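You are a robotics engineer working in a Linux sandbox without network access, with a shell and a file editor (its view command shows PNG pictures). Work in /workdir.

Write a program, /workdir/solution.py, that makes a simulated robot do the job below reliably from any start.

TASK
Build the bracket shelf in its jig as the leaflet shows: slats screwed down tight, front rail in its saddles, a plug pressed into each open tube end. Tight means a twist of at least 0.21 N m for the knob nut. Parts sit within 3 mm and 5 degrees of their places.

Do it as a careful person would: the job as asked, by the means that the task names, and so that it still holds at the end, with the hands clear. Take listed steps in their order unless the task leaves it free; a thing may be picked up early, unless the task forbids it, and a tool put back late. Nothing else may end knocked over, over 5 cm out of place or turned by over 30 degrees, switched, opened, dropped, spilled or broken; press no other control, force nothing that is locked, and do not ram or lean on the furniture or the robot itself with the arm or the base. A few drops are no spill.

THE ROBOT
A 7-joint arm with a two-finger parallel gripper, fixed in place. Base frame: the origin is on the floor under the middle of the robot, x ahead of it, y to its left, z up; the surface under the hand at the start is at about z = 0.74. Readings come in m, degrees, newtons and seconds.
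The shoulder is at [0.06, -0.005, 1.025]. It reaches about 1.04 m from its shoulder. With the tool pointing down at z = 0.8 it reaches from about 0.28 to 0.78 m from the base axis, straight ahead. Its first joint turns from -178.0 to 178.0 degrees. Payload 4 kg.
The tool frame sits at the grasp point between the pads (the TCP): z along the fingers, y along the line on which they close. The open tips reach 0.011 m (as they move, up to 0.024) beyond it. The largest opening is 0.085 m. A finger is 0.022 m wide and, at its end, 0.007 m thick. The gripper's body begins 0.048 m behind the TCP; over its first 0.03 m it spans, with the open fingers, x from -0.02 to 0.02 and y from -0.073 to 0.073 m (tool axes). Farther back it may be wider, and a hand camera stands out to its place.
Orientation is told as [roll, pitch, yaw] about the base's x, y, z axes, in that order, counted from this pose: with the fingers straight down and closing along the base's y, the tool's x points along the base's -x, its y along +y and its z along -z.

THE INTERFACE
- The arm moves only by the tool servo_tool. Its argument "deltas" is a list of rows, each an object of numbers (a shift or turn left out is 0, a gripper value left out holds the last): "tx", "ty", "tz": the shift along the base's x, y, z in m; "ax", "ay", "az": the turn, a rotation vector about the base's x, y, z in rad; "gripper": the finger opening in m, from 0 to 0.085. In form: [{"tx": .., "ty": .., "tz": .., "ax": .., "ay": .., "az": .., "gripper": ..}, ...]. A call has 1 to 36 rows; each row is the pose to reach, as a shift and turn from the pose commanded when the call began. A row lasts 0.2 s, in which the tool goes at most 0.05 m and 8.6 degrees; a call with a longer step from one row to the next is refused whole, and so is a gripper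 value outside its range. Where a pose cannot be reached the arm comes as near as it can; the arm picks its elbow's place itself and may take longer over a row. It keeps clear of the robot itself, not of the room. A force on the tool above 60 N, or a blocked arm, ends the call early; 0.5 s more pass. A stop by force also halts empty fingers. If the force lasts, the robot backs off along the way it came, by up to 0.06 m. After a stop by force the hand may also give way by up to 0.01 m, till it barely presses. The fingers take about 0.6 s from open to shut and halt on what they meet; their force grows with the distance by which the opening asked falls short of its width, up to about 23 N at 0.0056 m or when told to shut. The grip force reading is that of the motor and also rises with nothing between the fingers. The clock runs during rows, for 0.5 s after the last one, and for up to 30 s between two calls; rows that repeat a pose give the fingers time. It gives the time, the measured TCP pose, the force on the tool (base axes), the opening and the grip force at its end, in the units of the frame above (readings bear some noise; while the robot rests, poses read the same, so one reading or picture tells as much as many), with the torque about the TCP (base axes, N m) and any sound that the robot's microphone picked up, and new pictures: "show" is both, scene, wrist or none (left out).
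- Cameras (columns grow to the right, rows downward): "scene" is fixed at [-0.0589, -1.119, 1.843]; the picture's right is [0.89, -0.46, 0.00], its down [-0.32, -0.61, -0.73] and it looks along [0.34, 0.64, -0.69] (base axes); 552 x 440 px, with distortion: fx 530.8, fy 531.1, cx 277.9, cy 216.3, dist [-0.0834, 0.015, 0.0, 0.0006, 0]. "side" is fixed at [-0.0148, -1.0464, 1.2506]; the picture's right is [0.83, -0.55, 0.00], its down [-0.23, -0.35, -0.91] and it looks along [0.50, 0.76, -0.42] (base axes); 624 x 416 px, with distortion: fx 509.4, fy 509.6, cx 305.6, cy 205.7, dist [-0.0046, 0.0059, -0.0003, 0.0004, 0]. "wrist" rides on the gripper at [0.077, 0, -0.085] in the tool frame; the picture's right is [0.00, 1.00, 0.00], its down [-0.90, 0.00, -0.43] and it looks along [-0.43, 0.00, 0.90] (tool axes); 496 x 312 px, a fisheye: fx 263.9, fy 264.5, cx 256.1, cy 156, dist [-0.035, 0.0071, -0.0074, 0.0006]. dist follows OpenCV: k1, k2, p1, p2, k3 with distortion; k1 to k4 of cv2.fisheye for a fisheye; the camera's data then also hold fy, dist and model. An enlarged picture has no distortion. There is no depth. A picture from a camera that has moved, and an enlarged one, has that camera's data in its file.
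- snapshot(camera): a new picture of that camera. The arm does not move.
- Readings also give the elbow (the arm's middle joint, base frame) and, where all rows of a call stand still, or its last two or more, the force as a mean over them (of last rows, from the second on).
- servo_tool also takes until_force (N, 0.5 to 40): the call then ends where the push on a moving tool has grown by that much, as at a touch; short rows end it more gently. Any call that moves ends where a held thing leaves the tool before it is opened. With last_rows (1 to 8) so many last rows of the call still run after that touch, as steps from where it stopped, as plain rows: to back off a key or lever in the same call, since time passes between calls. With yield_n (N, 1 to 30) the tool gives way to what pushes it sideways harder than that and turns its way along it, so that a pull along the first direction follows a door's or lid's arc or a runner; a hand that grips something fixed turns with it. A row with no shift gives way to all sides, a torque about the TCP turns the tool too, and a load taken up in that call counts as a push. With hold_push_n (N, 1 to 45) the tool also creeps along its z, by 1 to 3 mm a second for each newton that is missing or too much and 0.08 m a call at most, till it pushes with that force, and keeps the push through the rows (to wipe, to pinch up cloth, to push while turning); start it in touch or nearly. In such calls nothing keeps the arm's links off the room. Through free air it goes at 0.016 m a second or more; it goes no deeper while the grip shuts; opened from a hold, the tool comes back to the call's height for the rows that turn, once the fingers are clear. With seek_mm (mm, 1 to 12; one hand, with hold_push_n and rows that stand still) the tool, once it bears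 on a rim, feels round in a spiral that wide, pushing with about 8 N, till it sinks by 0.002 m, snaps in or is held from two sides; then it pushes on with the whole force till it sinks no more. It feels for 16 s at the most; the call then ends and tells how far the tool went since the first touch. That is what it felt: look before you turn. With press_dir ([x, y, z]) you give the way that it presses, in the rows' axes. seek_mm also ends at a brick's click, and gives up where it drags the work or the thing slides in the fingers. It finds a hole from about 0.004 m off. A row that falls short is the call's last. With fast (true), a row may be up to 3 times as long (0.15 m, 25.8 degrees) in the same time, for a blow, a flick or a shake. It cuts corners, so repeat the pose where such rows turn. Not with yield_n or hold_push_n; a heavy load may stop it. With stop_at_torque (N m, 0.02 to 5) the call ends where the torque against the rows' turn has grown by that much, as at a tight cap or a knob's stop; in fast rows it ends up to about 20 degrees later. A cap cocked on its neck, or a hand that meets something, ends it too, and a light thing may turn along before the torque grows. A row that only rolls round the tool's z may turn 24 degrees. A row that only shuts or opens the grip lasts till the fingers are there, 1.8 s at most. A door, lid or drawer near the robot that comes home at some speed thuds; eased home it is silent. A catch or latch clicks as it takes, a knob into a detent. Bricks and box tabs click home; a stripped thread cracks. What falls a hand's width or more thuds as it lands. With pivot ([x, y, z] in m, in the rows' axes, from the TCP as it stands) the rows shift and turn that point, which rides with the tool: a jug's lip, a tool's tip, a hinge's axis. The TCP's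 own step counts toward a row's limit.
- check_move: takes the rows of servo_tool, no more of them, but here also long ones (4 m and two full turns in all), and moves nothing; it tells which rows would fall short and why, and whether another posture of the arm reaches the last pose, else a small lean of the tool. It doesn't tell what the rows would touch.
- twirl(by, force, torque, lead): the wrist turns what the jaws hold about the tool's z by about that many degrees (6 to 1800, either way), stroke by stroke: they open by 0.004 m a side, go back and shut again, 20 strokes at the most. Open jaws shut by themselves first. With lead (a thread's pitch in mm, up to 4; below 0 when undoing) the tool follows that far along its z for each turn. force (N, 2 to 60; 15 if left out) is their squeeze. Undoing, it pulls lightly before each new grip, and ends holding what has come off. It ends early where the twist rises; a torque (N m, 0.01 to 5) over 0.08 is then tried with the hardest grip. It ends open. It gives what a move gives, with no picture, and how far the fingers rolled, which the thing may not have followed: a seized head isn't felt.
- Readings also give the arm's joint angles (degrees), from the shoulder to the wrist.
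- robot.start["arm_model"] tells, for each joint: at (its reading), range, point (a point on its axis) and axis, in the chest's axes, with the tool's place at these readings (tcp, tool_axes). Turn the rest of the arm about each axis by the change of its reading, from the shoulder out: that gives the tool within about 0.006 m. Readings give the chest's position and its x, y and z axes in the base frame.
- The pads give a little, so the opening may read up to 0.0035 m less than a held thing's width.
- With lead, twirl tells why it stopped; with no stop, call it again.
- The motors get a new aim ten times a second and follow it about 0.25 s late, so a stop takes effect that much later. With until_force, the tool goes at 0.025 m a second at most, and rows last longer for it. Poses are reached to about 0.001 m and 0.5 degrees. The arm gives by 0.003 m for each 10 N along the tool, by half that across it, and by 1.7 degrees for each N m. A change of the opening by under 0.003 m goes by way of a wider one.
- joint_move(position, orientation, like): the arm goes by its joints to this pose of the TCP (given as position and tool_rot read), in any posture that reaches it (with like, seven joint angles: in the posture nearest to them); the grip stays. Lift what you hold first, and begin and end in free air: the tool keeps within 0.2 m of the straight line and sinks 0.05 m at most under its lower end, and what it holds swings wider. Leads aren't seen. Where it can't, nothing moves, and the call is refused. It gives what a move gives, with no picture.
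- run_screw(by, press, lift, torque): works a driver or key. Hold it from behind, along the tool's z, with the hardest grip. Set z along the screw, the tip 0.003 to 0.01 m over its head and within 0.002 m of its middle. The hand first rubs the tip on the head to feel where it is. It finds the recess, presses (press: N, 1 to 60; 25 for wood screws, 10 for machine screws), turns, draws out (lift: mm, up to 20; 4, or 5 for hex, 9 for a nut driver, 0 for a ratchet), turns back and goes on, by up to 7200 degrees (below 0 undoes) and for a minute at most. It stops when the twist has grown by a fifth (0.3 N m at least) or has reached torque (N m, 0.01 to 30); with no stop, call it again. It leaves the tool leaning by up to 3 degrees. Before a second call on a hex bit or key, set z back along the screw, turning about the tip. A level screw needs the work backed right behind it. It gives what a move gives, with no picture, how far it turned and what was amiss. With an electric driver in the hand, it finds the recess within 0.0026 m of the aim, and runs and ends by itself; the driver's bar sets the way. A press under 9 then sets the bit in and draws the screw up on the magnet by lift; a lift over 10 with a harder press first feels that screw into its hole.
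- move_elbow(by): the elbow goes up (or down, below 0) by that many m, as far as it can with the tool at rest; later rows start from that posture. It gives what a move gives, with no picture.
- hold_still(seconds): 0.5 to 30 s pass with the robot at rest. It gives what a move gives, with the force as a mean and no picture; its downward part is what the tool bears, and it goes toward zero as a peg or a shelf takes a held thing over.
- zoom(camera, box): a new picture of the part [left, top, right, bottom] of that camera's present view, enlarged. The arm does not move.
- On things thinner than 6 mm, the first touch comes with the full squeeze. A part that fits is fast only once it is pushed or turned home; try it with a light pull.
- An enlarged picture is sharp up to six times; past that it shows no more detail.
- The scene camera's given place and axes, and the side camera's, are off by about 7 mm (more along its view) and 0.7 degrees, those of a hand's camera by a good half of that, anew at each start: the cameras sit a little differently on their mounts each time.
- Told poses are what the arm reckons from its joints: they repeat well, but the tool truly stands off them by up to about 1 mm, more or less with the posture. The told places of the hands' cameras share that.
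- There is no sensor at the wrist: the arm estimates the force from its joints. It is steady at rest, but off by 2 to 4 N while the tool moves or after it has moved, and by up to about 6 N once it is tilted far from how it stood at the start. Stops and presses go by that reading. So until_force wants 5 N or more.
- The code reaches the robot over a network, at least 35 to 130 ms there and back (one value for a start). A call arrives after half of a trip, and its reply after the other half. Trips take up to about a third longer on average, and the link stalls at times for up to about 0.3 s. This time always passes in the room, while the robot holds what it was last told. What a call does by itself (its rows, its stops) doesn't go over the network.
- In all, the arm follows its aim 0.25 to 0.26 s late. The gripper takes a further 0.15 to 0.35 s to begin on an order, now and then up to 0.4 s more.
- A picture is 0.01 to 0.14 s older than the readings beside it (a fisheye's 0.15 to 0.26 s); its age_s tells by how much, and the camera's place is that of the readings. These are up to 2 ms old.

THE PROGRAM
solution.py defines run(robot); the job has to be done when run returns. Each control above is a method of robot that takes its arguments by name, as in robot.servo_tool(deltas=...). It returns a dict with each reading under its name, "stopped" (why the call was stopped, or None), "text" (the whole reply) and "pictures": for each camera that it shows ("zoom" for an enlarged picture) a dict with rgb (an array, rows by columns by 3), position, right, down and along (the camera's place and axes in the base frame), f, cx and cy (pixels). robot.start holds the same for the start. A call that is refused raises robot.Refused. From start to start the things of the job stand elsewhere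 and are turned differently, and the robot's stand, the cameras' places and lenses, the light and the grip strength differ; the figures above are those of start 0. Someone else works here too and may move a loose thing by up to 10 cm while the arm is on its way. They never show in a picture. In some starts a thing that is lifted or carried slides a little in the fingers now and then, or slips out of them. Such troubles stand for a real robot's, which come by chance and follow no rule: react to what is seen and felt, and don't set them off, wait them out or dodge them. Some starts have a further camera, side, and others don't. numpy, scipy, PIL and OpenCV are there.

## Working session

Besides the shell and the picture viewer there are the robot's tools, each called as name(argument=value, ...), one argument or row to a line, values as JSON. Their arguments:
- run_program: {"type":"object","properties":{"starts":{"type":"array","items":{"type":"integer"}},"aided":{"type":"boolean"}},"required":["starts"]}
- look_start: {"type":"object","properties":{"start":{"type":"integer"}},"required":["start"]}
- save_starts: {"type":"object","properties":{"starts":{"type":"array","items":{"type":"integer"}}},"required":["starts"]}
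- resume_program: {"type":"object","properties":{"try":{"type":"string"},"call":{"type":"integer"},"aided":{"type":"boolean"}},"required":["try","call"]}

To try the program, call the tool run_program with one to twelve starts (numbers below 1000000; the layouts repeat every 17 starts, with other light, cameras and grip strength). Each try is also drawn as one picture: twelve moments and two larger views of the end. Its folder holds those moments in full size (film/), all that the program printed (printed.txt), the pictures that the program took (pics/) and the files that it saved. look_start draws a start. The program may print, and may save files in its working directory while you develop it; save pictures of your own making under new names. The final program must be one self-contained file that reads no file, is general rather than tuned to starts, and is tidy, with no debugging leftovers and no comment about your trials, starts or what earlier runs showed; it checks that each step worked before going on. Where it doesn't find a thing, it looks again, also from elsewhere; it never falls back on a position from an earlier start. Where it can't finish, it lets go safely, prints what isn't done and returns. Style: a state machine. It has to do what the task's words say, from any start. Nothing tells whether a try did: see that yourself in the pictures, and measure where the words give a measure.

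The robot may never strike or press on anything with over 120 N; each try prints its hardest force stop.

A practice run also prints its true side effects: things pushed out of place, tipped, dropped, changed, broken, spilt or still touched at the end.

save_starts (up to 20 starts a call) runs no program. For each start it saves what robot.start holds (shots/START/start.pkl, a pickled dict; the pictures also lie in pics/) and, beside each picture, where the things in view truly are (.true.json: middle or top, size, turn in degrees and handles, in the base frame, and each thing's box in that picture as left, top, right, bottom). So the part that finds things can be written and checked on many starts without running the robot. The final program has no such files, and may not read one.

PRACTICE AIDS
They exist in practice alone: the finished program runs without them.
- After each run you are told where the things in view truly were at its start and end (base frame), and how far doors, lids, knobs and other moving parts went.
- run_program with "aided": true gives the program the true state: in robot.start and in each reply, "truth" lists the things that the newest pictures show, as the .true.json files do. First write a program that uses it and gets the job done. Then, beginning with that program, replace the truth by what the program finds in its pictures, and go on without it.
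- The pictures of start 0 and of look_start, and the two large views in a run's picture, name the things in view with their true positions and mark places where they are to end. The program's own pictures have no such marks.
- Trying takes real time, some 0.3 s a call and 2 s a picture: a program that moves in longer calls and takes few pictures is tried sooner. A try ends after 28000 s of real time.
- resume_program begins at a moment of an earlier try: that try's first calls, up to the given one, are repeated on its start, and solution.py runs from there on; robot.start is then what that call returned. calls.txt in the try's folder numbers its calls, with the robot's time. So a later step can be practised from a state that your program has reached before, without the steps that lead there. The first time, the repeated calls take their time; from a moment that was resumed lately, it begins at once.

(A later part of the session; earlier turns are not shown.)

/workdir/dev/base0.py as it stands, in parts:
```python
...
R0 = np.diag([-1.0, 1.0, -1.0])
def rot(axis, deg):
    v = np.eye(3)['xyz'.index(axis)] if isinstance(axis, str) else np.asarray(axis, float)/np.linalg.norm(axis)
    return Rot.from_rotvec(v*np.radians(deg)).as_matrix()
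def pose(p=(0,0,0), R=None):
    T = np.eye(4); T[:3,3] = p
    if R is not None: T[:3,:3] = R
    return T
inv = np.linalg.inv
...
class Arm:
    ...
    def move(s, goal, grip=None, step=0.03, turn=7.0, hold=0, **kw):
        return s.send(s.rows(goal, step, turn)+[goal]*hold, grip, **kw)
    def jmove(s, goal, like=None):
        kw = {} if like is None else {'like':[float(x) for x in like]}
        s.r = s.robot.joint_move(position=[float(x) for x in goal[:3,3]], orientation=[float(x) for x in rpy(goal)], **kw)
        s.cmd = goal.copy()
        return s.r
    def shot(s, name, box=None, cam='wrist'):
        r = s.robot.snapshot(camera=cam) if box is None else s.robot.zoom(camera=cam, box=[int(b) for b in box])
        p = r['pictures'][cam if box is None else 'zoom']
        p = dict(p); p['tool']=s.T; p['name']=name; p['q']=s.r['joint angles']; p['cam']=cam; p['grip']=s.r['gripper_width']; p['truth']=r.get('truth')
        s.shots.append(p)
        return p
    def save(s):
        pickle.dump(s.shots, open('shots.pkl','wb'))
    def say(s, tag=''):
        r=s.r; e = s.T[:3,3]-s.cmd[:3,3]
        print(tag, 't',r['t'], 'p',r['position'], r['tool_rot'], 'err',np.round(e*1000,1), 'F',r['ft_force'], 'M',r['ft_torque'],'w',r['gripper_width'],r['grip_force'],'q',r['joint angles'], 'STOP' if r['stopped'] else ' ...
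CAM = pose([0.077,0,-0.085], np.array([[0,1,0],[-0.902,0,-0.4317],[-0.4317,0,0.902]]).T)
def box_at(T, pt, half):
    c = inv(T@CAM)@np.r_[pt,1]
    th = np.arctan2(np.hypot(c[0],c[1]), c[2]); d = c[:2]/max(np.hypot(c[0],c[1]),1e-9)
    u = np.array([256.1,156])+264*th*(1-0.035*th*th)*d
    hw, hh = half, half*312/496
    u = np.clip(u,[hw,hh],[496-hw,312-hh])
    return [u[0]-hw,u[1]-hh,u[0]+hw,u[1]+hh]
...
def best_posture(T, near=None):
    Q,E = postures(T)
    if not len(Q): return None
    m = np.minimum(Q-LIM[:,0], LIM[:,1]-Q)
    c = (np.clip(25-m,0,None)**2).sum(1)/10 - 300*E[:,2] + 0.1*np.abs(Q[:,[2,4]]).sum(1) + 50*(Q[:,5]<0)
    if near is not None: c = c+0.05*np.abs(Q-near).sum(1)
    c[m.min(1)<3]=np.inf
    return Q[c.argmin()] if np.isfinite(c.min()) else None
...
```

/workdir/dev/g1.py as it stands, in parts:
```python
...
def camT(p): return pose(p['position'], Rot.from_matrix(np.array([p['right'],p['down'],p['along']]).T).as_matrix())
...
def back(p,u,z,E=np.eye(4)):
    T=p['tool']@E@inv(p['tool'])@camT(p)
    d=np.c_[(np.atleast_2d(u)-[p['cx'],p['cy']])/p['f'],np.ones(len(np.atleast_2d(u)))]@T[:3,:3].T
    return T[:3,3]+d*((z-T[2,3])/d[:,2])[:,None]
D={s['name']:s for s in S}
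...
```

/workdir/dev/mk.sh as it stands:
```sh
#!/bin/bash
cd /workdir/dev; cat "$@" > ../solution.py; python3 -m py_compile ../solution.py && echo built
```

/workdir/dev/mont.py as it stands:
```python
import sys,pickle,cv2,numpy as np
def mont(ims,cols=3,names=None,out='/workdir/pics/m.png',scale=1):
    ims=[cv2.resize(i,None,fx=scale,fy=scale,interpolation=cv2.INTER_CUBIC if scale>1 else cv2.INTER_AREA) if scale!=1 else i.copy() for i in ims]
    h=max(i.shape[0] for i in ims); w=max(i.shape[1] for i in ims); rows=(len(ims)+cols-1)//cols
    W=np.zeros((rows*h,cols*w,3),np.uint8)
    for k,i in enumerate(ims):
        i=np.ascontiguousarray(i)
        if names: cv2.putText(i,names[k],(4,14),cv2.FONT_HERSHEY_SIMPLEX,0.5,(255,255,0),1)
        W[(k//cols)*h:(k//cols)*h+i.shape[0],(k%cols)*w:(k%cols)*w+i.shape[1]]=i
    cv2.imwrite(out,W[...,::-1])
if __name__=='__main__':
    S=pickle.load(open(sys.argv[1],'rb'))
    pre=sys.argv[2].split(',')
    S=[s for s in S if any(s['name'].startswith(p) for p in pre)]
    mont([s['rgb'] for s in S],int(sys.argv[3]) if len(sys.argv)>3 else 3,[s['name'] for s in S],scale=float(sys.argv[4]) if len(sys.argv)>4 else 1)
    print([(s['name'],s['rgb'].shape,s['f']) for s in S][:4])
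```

View /workdir/pics/m.png

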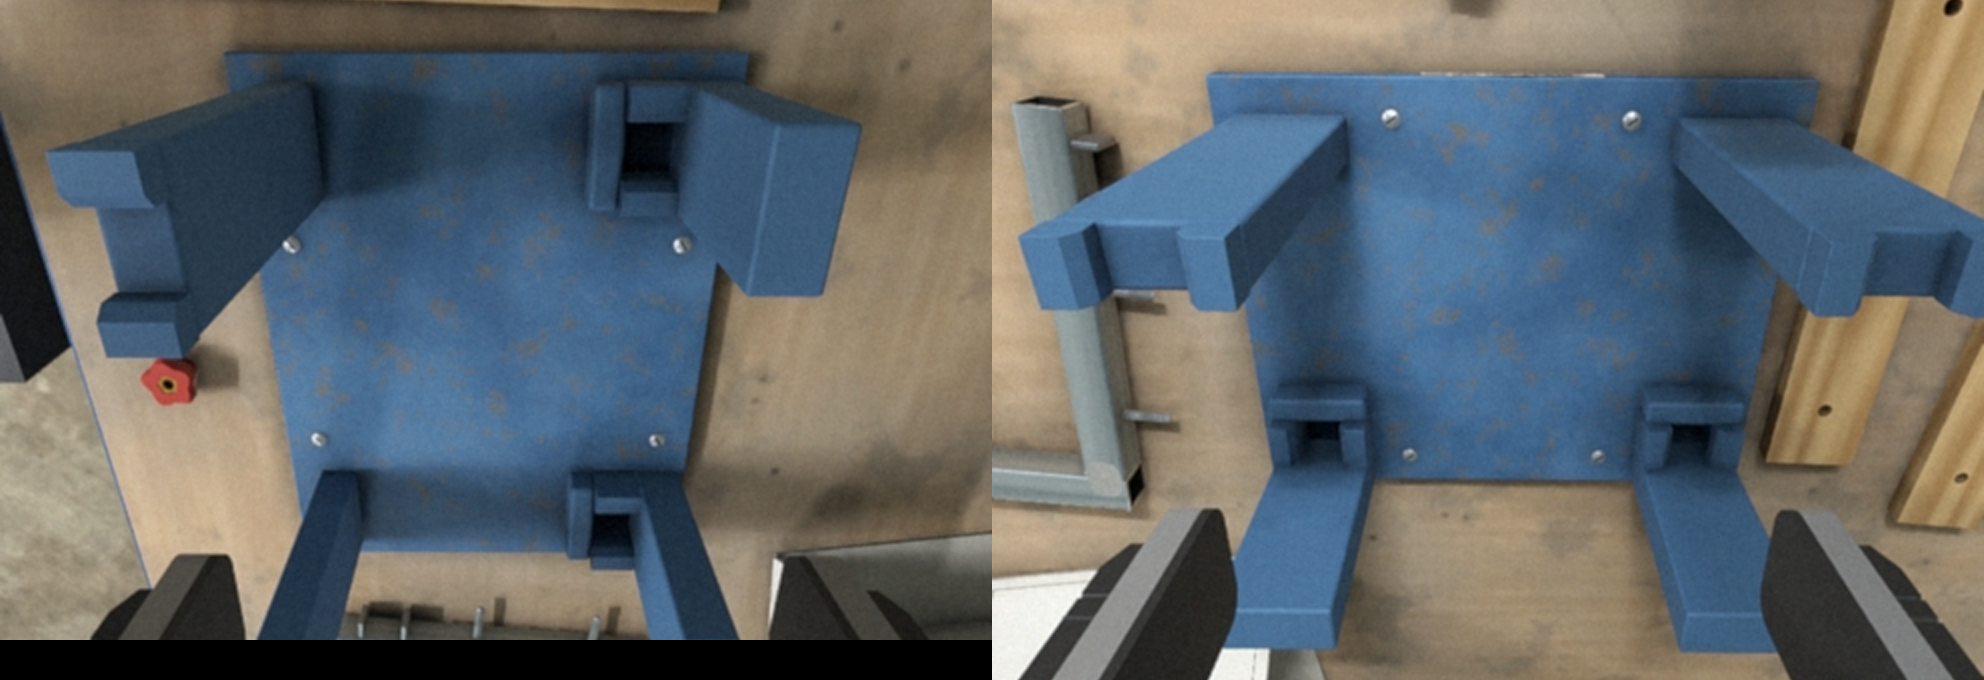

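```bash
cd /workdir/dev && sed -i '/^for s in S\[:3\]:/,+1d' g1.py && cat > g3.py <<'EOF'
from g1 import *
def tri(obs):
    A=np.zeros((3,3));b=np.zeros(3)
    for p,u in obs:
        T=camT(p); d=T[:3,:3]@np.r_[(np.array(u)-[p['cx'],p['cy']])/p['f'],1]; d/=np.linalg.norm(d)
        M=np.eye(3)-np.outer(d,d); A+=M; b+=M@T[:3,3]
    return np.linalg.solve(A,b)
a=lambda x,y:(D['j90_0'],(x/2,(y+80)/2)); b=lambda x,y:(D['j180_0'],((x-992)/2,(y+120)/2))
for n,o in dict(ear1=[a(107,357),b(1808,240)],ear2=[a(183,357),b(1812,315)],bp1=[a(751,294),b(1683,612)],bp2=[a(822,294),b(1682,650)],pl=[a(226,54),b(1818,80)],s1=[a(291,244),b(1632,120)],s2=[a(682,244),b(1597,456)],s3=[a(319,439),b(1389,118)],s4=[a(657,440),b(1409,456)],so1=[a(587,208),b(1645,402)],so2=[a(594,84),b(1748,402)]).items(): print(n,tri(o))
for n,o,z in [('ear',a(48,152),.945),('pl',a(748,56),.75),('pl',b(1208,76),.75),('rear',b(1020,236),.945),('rear',b(1237,310),.945)]: print(n,back(o[0],o[1],z))
EOF
python3 g3.py
```

```text
ear1 [ 0.3356 -0.0222  0.9393]
ear2 [ 0.3582 -0.0192  0.943 ]
bp1 [ 0.5371 -0.0192  0.8912]
bp2 [ 0.5598 -0.0176  0.8948]
pl [0.3199 0.0488 0.7511]
s1 [ 0.3388 -0.0413  0.7541]
s2 [ 0.5463 -0.0417  0.7543]
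s3 [ 0.3387 -0.1634  0.7528]
s4 [ 0.5463 -0.1627  0.7556]
so1 [ 0.4935 -0.0193  0.7717]
so2 [0.4913 0.038  0.7766]
ear [[0.3388 0.0365 0.945 ]]
pl [[0.5681 0.0462 0.75  ]]
pl [[ 0.3188 -0.2511  0.75  ]]
rear [[ 0.3346 -0.2385  0.945 ]]
rear [[ 0.3561 -0.1834  0.945 ]]
```

```bash
cd /workdir/dev && cat > fit0.py <<'EOF'
exec(open('base0.py').read())
from scipy.optimize import least_squares
from mont import mont
def camT(p): return pose(p['position'], Rot.from_matrix(np.array([p['right'],p['down'],p['along']]).T).as_matrix())
def xf(T,X): return X@T[:3,:3].T+T[:3,3]
def twist(x): return pose(x[:3],Rot.from_rotvec(x[3:6]).as_matrix())
def px(p,c): return c[:,:2]/c[:,2:]*p['f']+[p['cx'],p['cy']]
def samples(B, counts=None, gap=0.004):
    # B rows: x0,x1,y0,y1,z0,z1,r
    P=[];N1=[];N2=[];R=[];I=np.eye(3); cs=[];k=0;ids=[]
    for bi,b in enumerate(B):
        lo,hi,r=np.array(b[0:6:2]),np.array(b[1:6:2]),b[6]
        for a in range(3):
            i,j=(a+1)%3,(a+2)%3
            m=min(r+0.001,0.3*(hi[a]-lo[a]))
            n=max(2,int((hi[a]-lo[a])/gap)) if counts is None else counts[k]; k+=1; cs.append(n)
            for si in(0,1):
                for sj in(0,1):
                    p=np.zeros((n,3)); p[:,a]=np.linspace(lo[a]+m,hi[a]-m,n); p[:,i]=(lo,hi)[si][i]; p[:,j]=(lo,hi)[sj][j]
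                    P.append(p);N1.append(np.tile(I[i]*(2*si-1),(n,1)));N2.append(np.tile(I[j]*(2*sj-1),(n,1)));R.append(np.full(n,r));ids.append(np.full(n,bi*100+a*10+si*2+sj))
    return np.vstack(P),np.vstack(N1),np.vstack(N2),np.concatenate(R),cs,np.concatenate(ids)
def inside(B,X):
    B=np.array(B); return ((X[:,None]>B[:,0:6:2])&(X[:,None]<B[:,1:6:2])).all(2).any(1)
def blocked(B,X,c,shrink=0):
    B=np.array(B); d=c-X; d[np.abs(d)<1e-9]=1e-9
    t0=(B[:,0:6:2]+shrink-X[:,None])/d[:,None]; t1=(B[:,1:6:2]-shrink-X[:,None])/d[:,None]
    a=np.minimum(t0,t1).max(2); b=np.maximum(t0,t1).min(2)
    return ((a<b)&(b>0)&(a<1)).any(1)
def hand_boxes(w):
    out=[]
    for s in(1,-1):
        for x,y0,y1,z0,z1 in[(0.014,-0.002,0.02,-0.03,0.026),(0.022,-0.004,0.04,-0.06,-0.012)]:
            y=sorted([s*(w/2+y0),s*(w/2+y1)]); out.append([-x,x,*y,z0,z1,0])
    out.append([-0.04,0.04,-0.075,0.075,-0.12,-0.05,0]); return out
def contour(P,N1,N2,R,c):
    v=c-P; v/=np.linalg.norm(v,axis=1)[:,None]; a=(N1*v).sum(1); b=(N2*v).sum(1)
    sil=(a>0)!=(b>0); n=np.where(sil[:,None],N1*np.abs(b)[:,None]+N2*np.abs(a)[:,None],N1+N2); n/=np.linalg.norm(n,axis=1)[:,None]
    return P+R[:,None]*(n-N1-N2), n, sil, (a>0)|(b>0), np.minimum(np.abs(a),np.abs(b))
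def search(img,u,n,rng,tl=2):
    s=np.arange(-rng-1,rng+1.01,0.5); t=np.c_[-n[:,1],n[:,0]]
    prof=0
    for k in range(-tl,tl+1):
        q=(u+k*t)[:,None]+s[None,:,None]*n[:,None]; prof=prof+cv2.remap(img,q[...,0].astype(np.float32),q[...,1].astype(np.float32),cv2.INTER_LINEAR,borderMode=cv2.BORDER_REPLICATE)
    prof=prof/(2*tl+1); g=np.linalg.norm(prof[:,2:]-prof[:,:-2],axis=2); s=s[1:-1]
    pk=np.zeros_like(g); pk[:,1:-1]=np.where((g[:,1:-1]>=g[:,2:])&(g[:,1:-1]>g[:,:-2]),g[:,1:-1],0)
    j=(pk*np.exp(-0.5*(s/rng)**2)).argmax(1); i=np.arange(len(u)); ok=pk[i,j]>0; j=np.clip(j,1,len(s)-2)
    a,b,c=g[i,j-1],g[i,j],g[i,j+1]; off=s[j]+0.25*(a-c)/np.minimum(a-2*b+c,-1e-6)
    return off, b*ok
def fit(shots, model, x0, free, ranges=(8,5,3,2), gap=0.004, crease=0.5, draw=None, mm=False, prior=None, others=None):
    """model(x, shot) -> (boxes, T_world_obj, E)"""
    x=dict(x0); 
    for s in shots:
        if 'img' not in s: s['img']=cv2.GaussianBlur(s['rgb'].astype(np.float32),(0,0),0.7)
    def cam(s,T,E): return inv(T)@s['tool']@E@inv(s['tool'])@camT(s)
    for rng in ranges:
        obs=[]
        for s in shots:
            B,T,E=model(x,s); P,N1,N2,R,cs,ids=samples(B,gap=gap); e=2e-4
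            keep=~(inside(B,P+e*N1-e*N2)|inside(B,P-e*N1+e*N2)|inside(B,P+e*N1+e*N2))
            C=cam(s,T,E); X,n,sil,vis,graze=contour(P,N1,N2,R,C[:3,3]); keep&=vis&(sil|(crease>0))
            keep&=~blocked(B,P+e*(N1+N2),C[:3,3])
            if others: keep&=~others(x,s,xf(T,P),(T@C)[:3,3])
            Ht=inv(s['tool'])@T; keep&=~blocked(hand_boxes(s['grip']),xf(Ht,P),(Ht@C)[:3,3])
            Ci=inv(C); c=xf(Ci,X); keep&=c[:,2]>0.02; u=px(s,c); h,w=s['rgb'].shape[:2]
            keep&=(u>4).all(1)&(u<[w-5,h-5]).all(1); k=np.flatnonzero(keep)
            if not len(k): continue
            t=px(s,xf(Ci,X[k]+1e-3*np.cross(N1[k],N2[k])))-u[k]; nn=np.c_[-t[:,1],t[:,0]]/np.linalg.norm(t,axis=1)[:,None]
            r=rng*s['f']/np.median(c[k,2])/1000 if mm else rng
            off,g=search(s['img'],u[k],nn,max(r,2)); good=g>3
            wt=np.where(sil[k],1,crease)*np.clip(g/15,0,1)
            obs.append((s,cs,k[good],(u[k]+off[:,None]*nn)[good],nn[good],wt[good],ids[k[good]]))
        def res(v,split=False):
            y=dict(x); y.update(zip(free,v)); out=[];cache={}
            for s,cs,k,u,nn,wt,_ in obs:
                B,T,E=model(y,s); key=str(B)
                if key not in cache: cache[key]=samples(B,cs)
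                P,N1,N2,R=[a[k] for a in cache[key][:4]]; C=cam(s,T,E); X=contour(P,N1,N2,R,C[:3,3])[0]
                out.append(((px(s,xf(inv(C),X))-u)*nn).sum(1)*(1 if split else wt))
            if split: return out
            if prior: out.append(np.array([(y[k]-x0[k])/prior[k] for k in prior]))
            return np.concatenate(out)
        r=least_squares(res,[x[k] for k in free],loss='cauchy',f_scale=max(0.5,rng/6),max_nfev=12,diff_step=None,x_scale='jac')
        x.update(zip(free,r.x)); print('rng',rng,'n',len(r.fun),'med',np.median(np.abs(r.fun)).round(3))
    if draw:
        ims=[]
        for (s,cs,k,u,nn,wt,ids),e in zip(obs,res(r.x,True)):
            im=cv2.resize(s['rgb'],None,fx=draw,fy=draw,interpolation=cv2.INTER_CUBIC)
            for a,ee,n in zip(u,e,nn):
                q=(a+ee*n+0.5)*draw-0.5; cv2.circle(im,tuple(np.round(q*8).astype(int)),8,(0,255,0) if abs(ee)<0.7 else (255,255,0) if abs(ee)<1.5 else (255,0,0),-1,shift=3)
            ims.append(im)
        x['_ims']=ims; x['_res']=[(o[0]['name'],np.median(np.abs(e)).round(2)) for o,e in zip(obs,res(r.x,True))]
    return x
def Eof(x): return pose(CAM[:3,3])@twist(np.r_[[x['ex'],x['ey'],x['ez']],np.radians([x['ea'],x['eb'],x['ec']])*1000]/1000)@pose(-CAM[:3,3])
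def mmB(B): return [[v/1000 for v in b] for b in B]
def show(x,keys=None): print({k:round(float(v),2) for k,v in x.items() if k[0]!='_' and (keys is None or k in keys)})
def jig_boxes(x):
    g=lambda k:x[k]
    B=[[g('px0'),g('px1'),-g('py'),g('py'),0,g('pz'),g('r')]]
    for s in(1,-1):
        y=s*g('sy'); w=g('w')
        B+=[[g('fx0'),g('fx1'),y-w,y+w,g('pz'),g('fz'),g('r')],
            [g('fx0'),g('fx1'),y-w,y-g('ei'),g('fz'),g('ez1'),g('r')],[g('fx0'),g('fx1'),y+g('ei'),y+w,g('fz'),g('ez1'),g('r')],
            [g('bx0'),g('bx1'),y-w,y+w,g('pz'),g('bz'),g('r')],
            [g('sx0'),g('sx1'),y-w,y+w,g('pz'),g('sz'),g('r2')],
            [g('sx1'),g('bx0'),y-w,y-g('si'),g('pz'),g('sz'),g('r2')],[g('sx1'),g('bx0'),y+g('si'),y+w,g('pz'),g('sz'),g('r2')]]
    return mmB(B)
def jig_model(x,s): return jig_boxes(x), pose(np.array([x['X'],x['Y'],x['Z']])/1000,rot('z',x['yaw'])), Eof(x)
EOF
cat > g4.py <<'EOF'
from fit0 import *
S=[s for s in pickle.load(open('../runs/004_start0/shots.pkl','rb')) if s['name'][0] in 'jk' and s['name'].endswith('_0')]
x=dict(X=523,Y=-102,Z=740,yaw=0,ex=0,ey=0,ez=0,ea=0,eb=0,ec=0,px0=-204,px1=45,py=150,pz=12,r=1,r2=2,sy=110,w=28,fx0=-188,fx1=-166,fz=187,ez1=202,ei=14,bx0=14,bx1=37,bz=153,sx0=-30,sx1=-14,sz=36,si=14)
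E='ex ey ez ea eb ec'.split()
x=fit(S,jig_model,x,['X','Y','yaw']+E,ranges=(10,6),gap=0.01)
show(x)
x=fit(S,jig_model,x,['X','Y','Z','yaw']+E+'px0 px1 py pz sy w fx0 fx1 fz ez1 bx1 bz sx0 sx1 sz si'.split(),ranges=(6,4,2),gap=0.008,draw=1.5)
show(x); print(x['_res']); mont([x['_ims'][i] for i in (2,4,8,11)],2); pickle.dump({k:v for k,v in x.items() if k[0]!='_'},open('jig0.pkl','wb'))
EOF
time python3 g4.py
```

```text
rng 10 n 3932 med 1.163
rng 6 n 3974 med 0.948
{'X': 522.38, 'Y': -102.74, 'Z': 740.0, 'yaw': 0.48, 'ex': -0.17, 'ey': -2.69, 'ez': 2.4, 'ea': 0.12, 'eb': -0.11, 'ec': -0.57, 'px0': -204.0, 'px1': 45.0, 'py': 150.0, 'pz': 12.0, 'r': 1.0, 'r2': 2.0, 'sy': 110.0, 'w': 28.0, 'fx0': -188.0, 'fx1': -166.0, 'fz': 187.0, 'ez1': 202.0, 'ei': 14.0, 'bx0': 14.0, 'bx1': 37.0, 'bz': 153.0, 'sx0': -30.0, 'sx1': -14.0, 'sz': 36.0, 'si': 14.0}
rng 6 n 4897 med 0.387
rng 4 n 4996 med 0.319
rng 2 n 4920 med 0.277
{'X': 516.36, 'Y': -103.43, 'Z': 740.28, 'yaw': -0.03, 'ex': -4.71, 'ey': -1.09, 'ez': 13.1, 'ea': 0.15, 'eb': 0.04, 'ec': -0.03, 'px0': -195.08, 'px1': 44.79, 'py': 147.02, 'pz': 10.64, 'r': 1.0, 'r2': 2.0, 'sy': 107.9, 'w': 27.34, 'fx0': -177.01, 'fx1': -156.44, 'fz': 183.16, 'ez1': 196.76, 'ei': 14.0, 'bx0': 14.0, 'bx1': 39.44, 'bz': 148.41, 'sx0': -26.78, 'sx1': -12.44, 'sz': 32.21, 'si': 11.92}
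[('j0_0', np.float64(0.29)), ('j45_0', np.float64(0.4)), ('j90_0', np.float64(0.4)), ('j135_0', np.float64(0.41)), ('j180_0', np.float64(0.38)), ('j225_0', np.float64(0.57)), ('j270_0', np.float64(0.37)), ('j315_0', np.float64(0.3)), ('k90_0', np.float64(0.27)), ('k135_0', np.float64(0.57)), ('k225_0', np.float64(0.74)), ('k270_0', np.float64(0.45))]
real	0m8.475s
user	0m11.748s
sys	0m0.243s
```

View /workdir/pics/m.png

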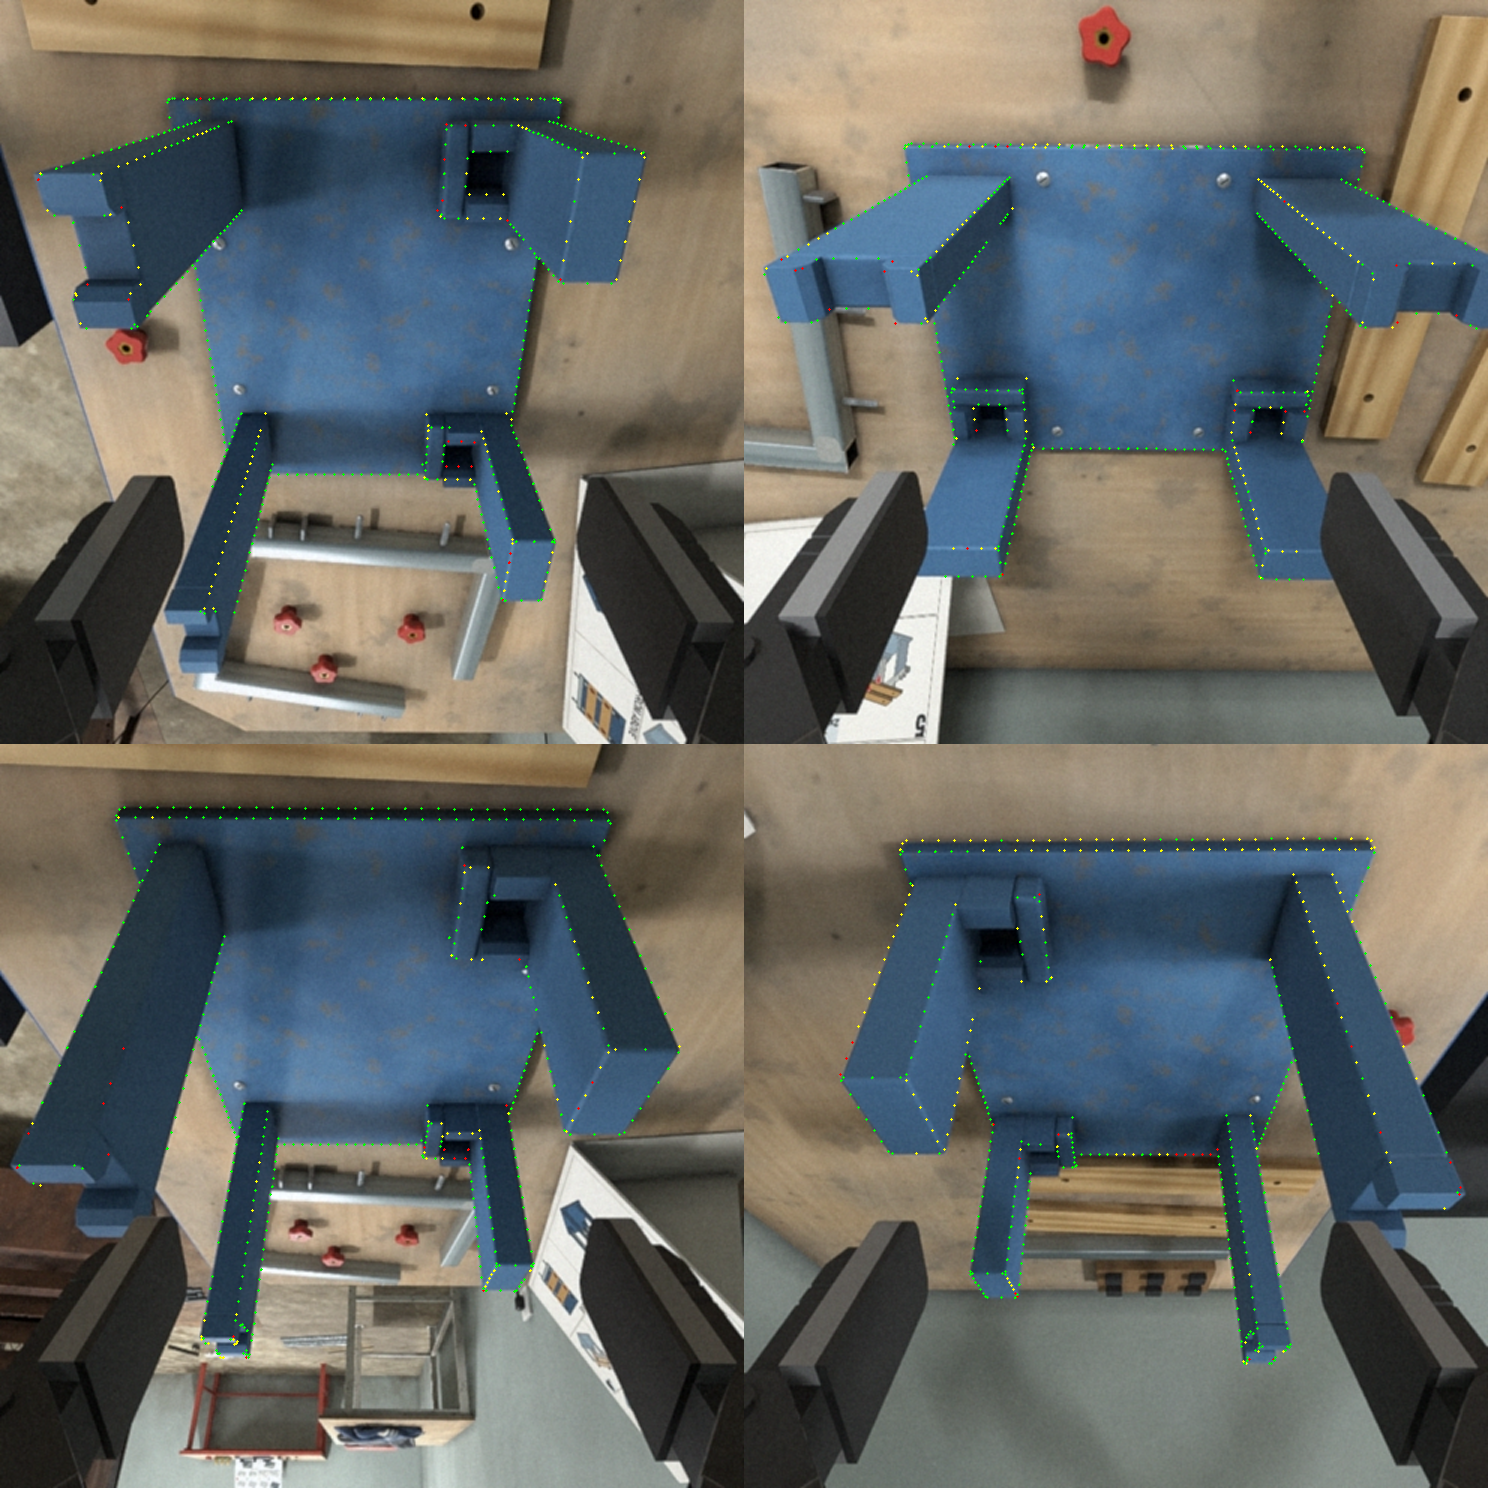

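```bash
cd /workdir/dev && python3 - <<'EOF'
s=open('base0.py').read()
s=s.replace("        p = r['pictures'][cam if box is None else 'zoom']\n","        p = r['pictures'][cam if box is None else 'zoom']\n        if 'position' in r: s.r = r\n        else: print('no readings', r.keys())\n")
s=s.replace("hw, hh = half, half*312/496","hw, hh = half, min(half,150)")
open('base0.py','w').write(s)
EOF
cat > e1.py <<'EOF'
def run(robot):
    a = Arm(robot)
    def D(x,y,z,yaw,tilt=0): return pose([x,y,z], rot('z',yaw)@rot('y',tilt)@R0)
    def go(name, T, pts, j=True):
        if j:
            q = best_posture(T, np.array(a.r['joint angles']))
            if a.T[2,3]<1.02:
                U=a.T; U[2,3]=1.02; a.cmd=a.T; a.move(U)
            H=T.copy(); H[2,3]=max(T[2,3],1.02)
            a.jmove(H,best_posture(H,q)); a.cmd=a.T
        a.move(T,hold=3); a.say(name)
        for i,(pt,h) in enumerate(pts): a.shot(f'{name}_{i}', box_at(a.T,pt,h))
    C=(0.45,-0.11,0.82)
    SL=(0.522,0.008,0.77); SR=(0.522,-0.212,0.77); FL=(0.345,0.008,0.93); FR=(0.345,-0.212,0.93)
    go('j1', D(0.45,-0.10,1.22,90), [(C,110)])
    go('j2', D(0.45,-0.20,1.05,90), [(C,140),(SR,45)],False)
    go('j3', D(0.50,-0.03,1.0,90), [(SL,45)],False)
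    go('j4', D(0.37,-0.02,1.0,90), [(FL,70)],False)
    go('j5', D(0.45,-0.10,1.22,180), [(C,110)])
    go('j6', D(0.55,-0.05,1.05,180), [(C,140),(FL,45)],False)
    go('j7', D(0.45,-0.10,1.22,-90), [(C,110)])
    go('j8', D(0.40,-0.0,1.05,-90), [(C,140),(SL,45)],False)
    go('j9', D(0.36,-0.2,1.2,10), [(C,110)])
    go('ja', D(0.36,-0.2,1.03,10), [(C,140),(FR,60),(SR,40)],False)
    go('jb', D(0.46,-0.21,0.99,10), [(SR,45)],False)
    B=(0.42,-0.46,0.75)
    go('b1', D(0.42,-0.42,1.0,90), [(B,130)])
    go('b2', D(0.37,-0.33,0.84,90), [((0.36,-0.31,0.75),100),((0.354,-0.455,0.76),42)],False)
    go('b3', D(0.52,-0.34,0.84,90), [((0.53,-0.33,0.75),100)],False)
    go('b4', D(0.36,-0.44,0.81,90), [((0.354,-0.455,0.755),42)],False)
    go('b5', D(0.42,-0.46,1.0,-90), [(B,130)])
    go('b6', D(0.36,-0.57,0.84,-90), [((0.29,-0.57,0.75),100),((0.46,-0.62,0.75),80)],False)
    go('s1', D(0.44,0.2,1.0,90), [((0.44,0.2,0.75),130)])
    go('s2', D(0.33,0.25,0.83,90), [((0.33,0.25,0.75),100)],False)
    go('p1', D(0.398,0.37,0.82,90), [((0.398,0.39,0.765),100),((0.398,0.37,0.765),42)],False)
    a.move(a.cmd,grip=0.045,hold=3); a.shot('f45',[156,110,356,310])
    a.move(D(0.398,0.37,0.777,90),hold=2); a.shot('p2',[196,170,316,290])
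    a.move(a.cmd,grip=0.0); a.say('grip'); a.move(a.cmd,hold=2); a.say('grip'); a.shot('p3',[196,170,316,290])
    a.move(D(0.398,0.37,0.83,90),hold=3,step=0.01); a.say('lift'); a.shot('p4',[196,170,316,290]); a.shot('p5',[226,200,286,260])
    a.save()
EOF
./mk.sh base0.py e1.py
```

```text
built
```

run_program(
  starts=[0],
)

```text
start 0: the program ran to its end; ended at 115 s after 69 calls; force stops 0; side effects: shelf plug3 is still touched; picture: runs/005_start0/film.png
truly, at the start (base frame, m): shelf bracket middle [0.448, -0.417, 0.752], turned 170.0 degrees; shelf bracket middle [0.38, -0.51, 0.752], turned 159.0 degrees; pine slat middle [0.396, 0.097, 0.747], turned -2.0 degrees; pine slat middle [0.446, 0.203, 0.747], turned -5.0 degrees; front rail middle [0.446, 0.283, 0.752], turned -1.0 degrees; knob nut middle [0.258, -0.121, 0.75], turned 43.0 degrees; knob nut middle [0.489, -0.468, 0.75], turned -84.0 degrees; knob nut middle [0.354, -0.455, 0.75], turned -56.0 degrees; knob nut middle [0.39, -0.541, 0.75], turned -108.0 degrees; tube plug middle [0.338, 0.426, 0.758], turned -90.0 degrees; tube plug middle [0.338, 0.37, 0.758], turned -90.0 degrees; tube plug middle [0.398, 0.426, 0.758], turned -90.0 degrees; tube plug middle [0.398, 0.37, 0.758], turned -90.0 degrees; tube plug middle [0.458, 0.426, 0.758], turned -90.0 degrees; tube plug middle [0.458, 0.37, 0.758], turned -90.0 degrees
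truly, at the end (base frame, m): shelf bracket middle [0.448, -0.417, 0.752], turned 170.0 degrees; shelf bracket middle [0.38, -0.51, 0.752], turned 159.0 degrees; pine slat middle [0.396, 0.097, 0.747], turned -2.0 degrees; pine slat middle [0.446, 0.203, 0.747], turned -5.0 degrees; front rail middle [0.446, 0.283, 0.752], turned -1.0 degrees; knob nut middle [0.258, -0.121, 0.75], turned 43.0 degrees; knob nut middle [0.489, -0.468, 0.75], turned -84.0 degrees; knob nut middle [0.354, -0.455, 0.75], turned -56.0 degrees; knob nut middle [0.39, -0.541, 0.75], turned -108.0 degrees; tube plug middle [0.338, 0.426, 0.758], turned -90.0 degrees; tube plug middle [0.338, 0.37, 0.758], turned -90.0 degrees; tube plug middle [0.398, 0.426, 0.758], turned -90.0 degrees; tube plug middle [0.397, 0.37, 0.804], turned -90.0 degrees; tube plug middle [0.458, 0.426, 0.758], turned -90.0 degrees; tube plug middle [0.458, 0.37, 0.758], turned -90.0 degrees
s(['stopped', 'text', '1.47 times; it has an f, cx and cy of its own', 'pictures'])
b6 t 83.4 p [0.361, -0.5702, 0.84] [-0.1, -0.1, -89.7] err [ 1.  -0.2  0. ] F [-2.0, 1.0, 0.9] M [-0.11, -0.35, 0.08] w 0.0851 0.1 q [-62.7, 56.2, -1.1, 54.1, 1.2, 69.6, 152.0]  
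no readings dict_keys(['stopped', 'text', '1.80 times; it has an f, cx and cy of its own', 'pictures'])
no readings dict_keys(['stopped', 'text', '2.05 times; it has an f, cx and cy of its own', 'pictures'])
s1 t 101.1 p [0.4391, 0.2004, 0.9997] [0.1, -0.4, 89.7] err [-0.9  0.4 -0.3] F [0.3, 2.2, 0.5] M [-0.37, 0.06, 0.2] w 0.0851 0.0 q [28.1, 18.7, 1.0, 92.5, -0.8, 68.7, -117.1]  
no readings dict_keys(['stopped', 'text', '1.47 times; it has an f, cx and cy of its own', 'pictures'])
s2 t 103.7 p [0.3297, 0.2503, 0.8296] [0.1, -0.3, 89.7] err [-0.3  0.3 -0.4] F [0.3, 1.7, 1.5] M [-0.35, 0.05, -0.06] w 0.0851 0.1 q [42.2, 27.0, -0.3, 118.9, -0.2, 33.9, -132.6]  
no readings dict_keys(['stopped', 'text', '2.20 times; it has an f, cx and cy of its own', 'pictures'])
p1 t 106.0 p [0.3979, 0.3703, 0.8193] [0.1, -0.3, 89.7] err [-0.1  0.3 -0.7] F [-1.0, 1.1, 1.4] M [-0.2, -0.16, 0.07] w 0.0851 0.0 q [46.9, 40.4, -0.7, 93.1, 0.2, 46.3, -137.8]  
no readings dict_keys(['stopped', 'text', '2.08 times; it has an f, cx and cy of its own', 'pictures'])
no readings dict_keys(['stopped', 'text', '5.76 times; it has an f, cx and cy of its own', 'pictures'])
no readings dict_keys(['stopped', 'text', '2.02 times; it has an f, cx and cy of its own', 'pictures'])
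no readings dict_keys(['stopped', 'text', '3.61 times; it has an f, cx and cy of its own', 'pictures'])
grip t 111.7 p [0.3976, 0.3716, 0.7844] [-0.1, -0.3, 89.7] err [-0.4  1.6  7.4] F [-1.4, -1.3, 17.7] M [-0.43, 0.12, -0.09] w 0.0248 23.1 q [47.5, 43.9, -0.1, 94.4, -0.1, 41.4, -137.8]  
grip t 112.8 p [0.3976, 0.3716, 0.7844] [-0.1, -0.3, 89.7] err [-0.4  1.6  7.4] F [-1.3, -1.2, 17.6] M [-0.43, 0.12, -0.09] w 0.0248 23.1 q [47.5, 43.9, -0.1, 94.4, -0.1, 41.4, -137.8]  
no readings dict_keys(['stopped', 'text', '3.61 times; it has an f, cx and cy of its own', 'pictures'])
lift t 115.3 p [0.3973, 0.3708, 0.8291] [-0.1, -0.1, 89.6] err [-0.7  0.8 -0.9] F [0.9, 2.4, 0.2] M [-0.59, 0.05, 0.06] w 0.0248 22.9 q [47.8, 39.4, 0.5, 92.8, -0.4, 47.7, -137.6]  
no readings dict_keys(['stopped', 'text', '3.61 times; it has an f, cx and cy of its own', 'pictures'])
no readings dict_keys(['stopped', 'text', '7.01 times; it has an f, cx and cy of its own', 'pictures'])
```

```bash
cd /workdir; python3 dev/mont.py runs/005_start0/shots.pkl j2_1,j3,j4,j6_1,ja_1,jb,b2,b3,b4,b6 4 0.9; cp pics/m.png pics/m1.png;  python3 dev/mont.py runs/005_start0/shots.pkl s2,p,f 4 0.9
```

```text
[('j2_1', (496, 496, 3), 1231.2), ('j3_0', (496, 496, 3), 1391.7), ('j4_0', (496, 496, 3), 833.1), ('j6_1', (496, 496, 3), 1072.2)]
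[('s2_0', (496, 496, 3), 580.6), ('p1_0', (496, 496, 3), 547.6), ('p1_1', (496, 496, 3), 1520.2), ('f45', (496, 496, 3), 533.1)]
```

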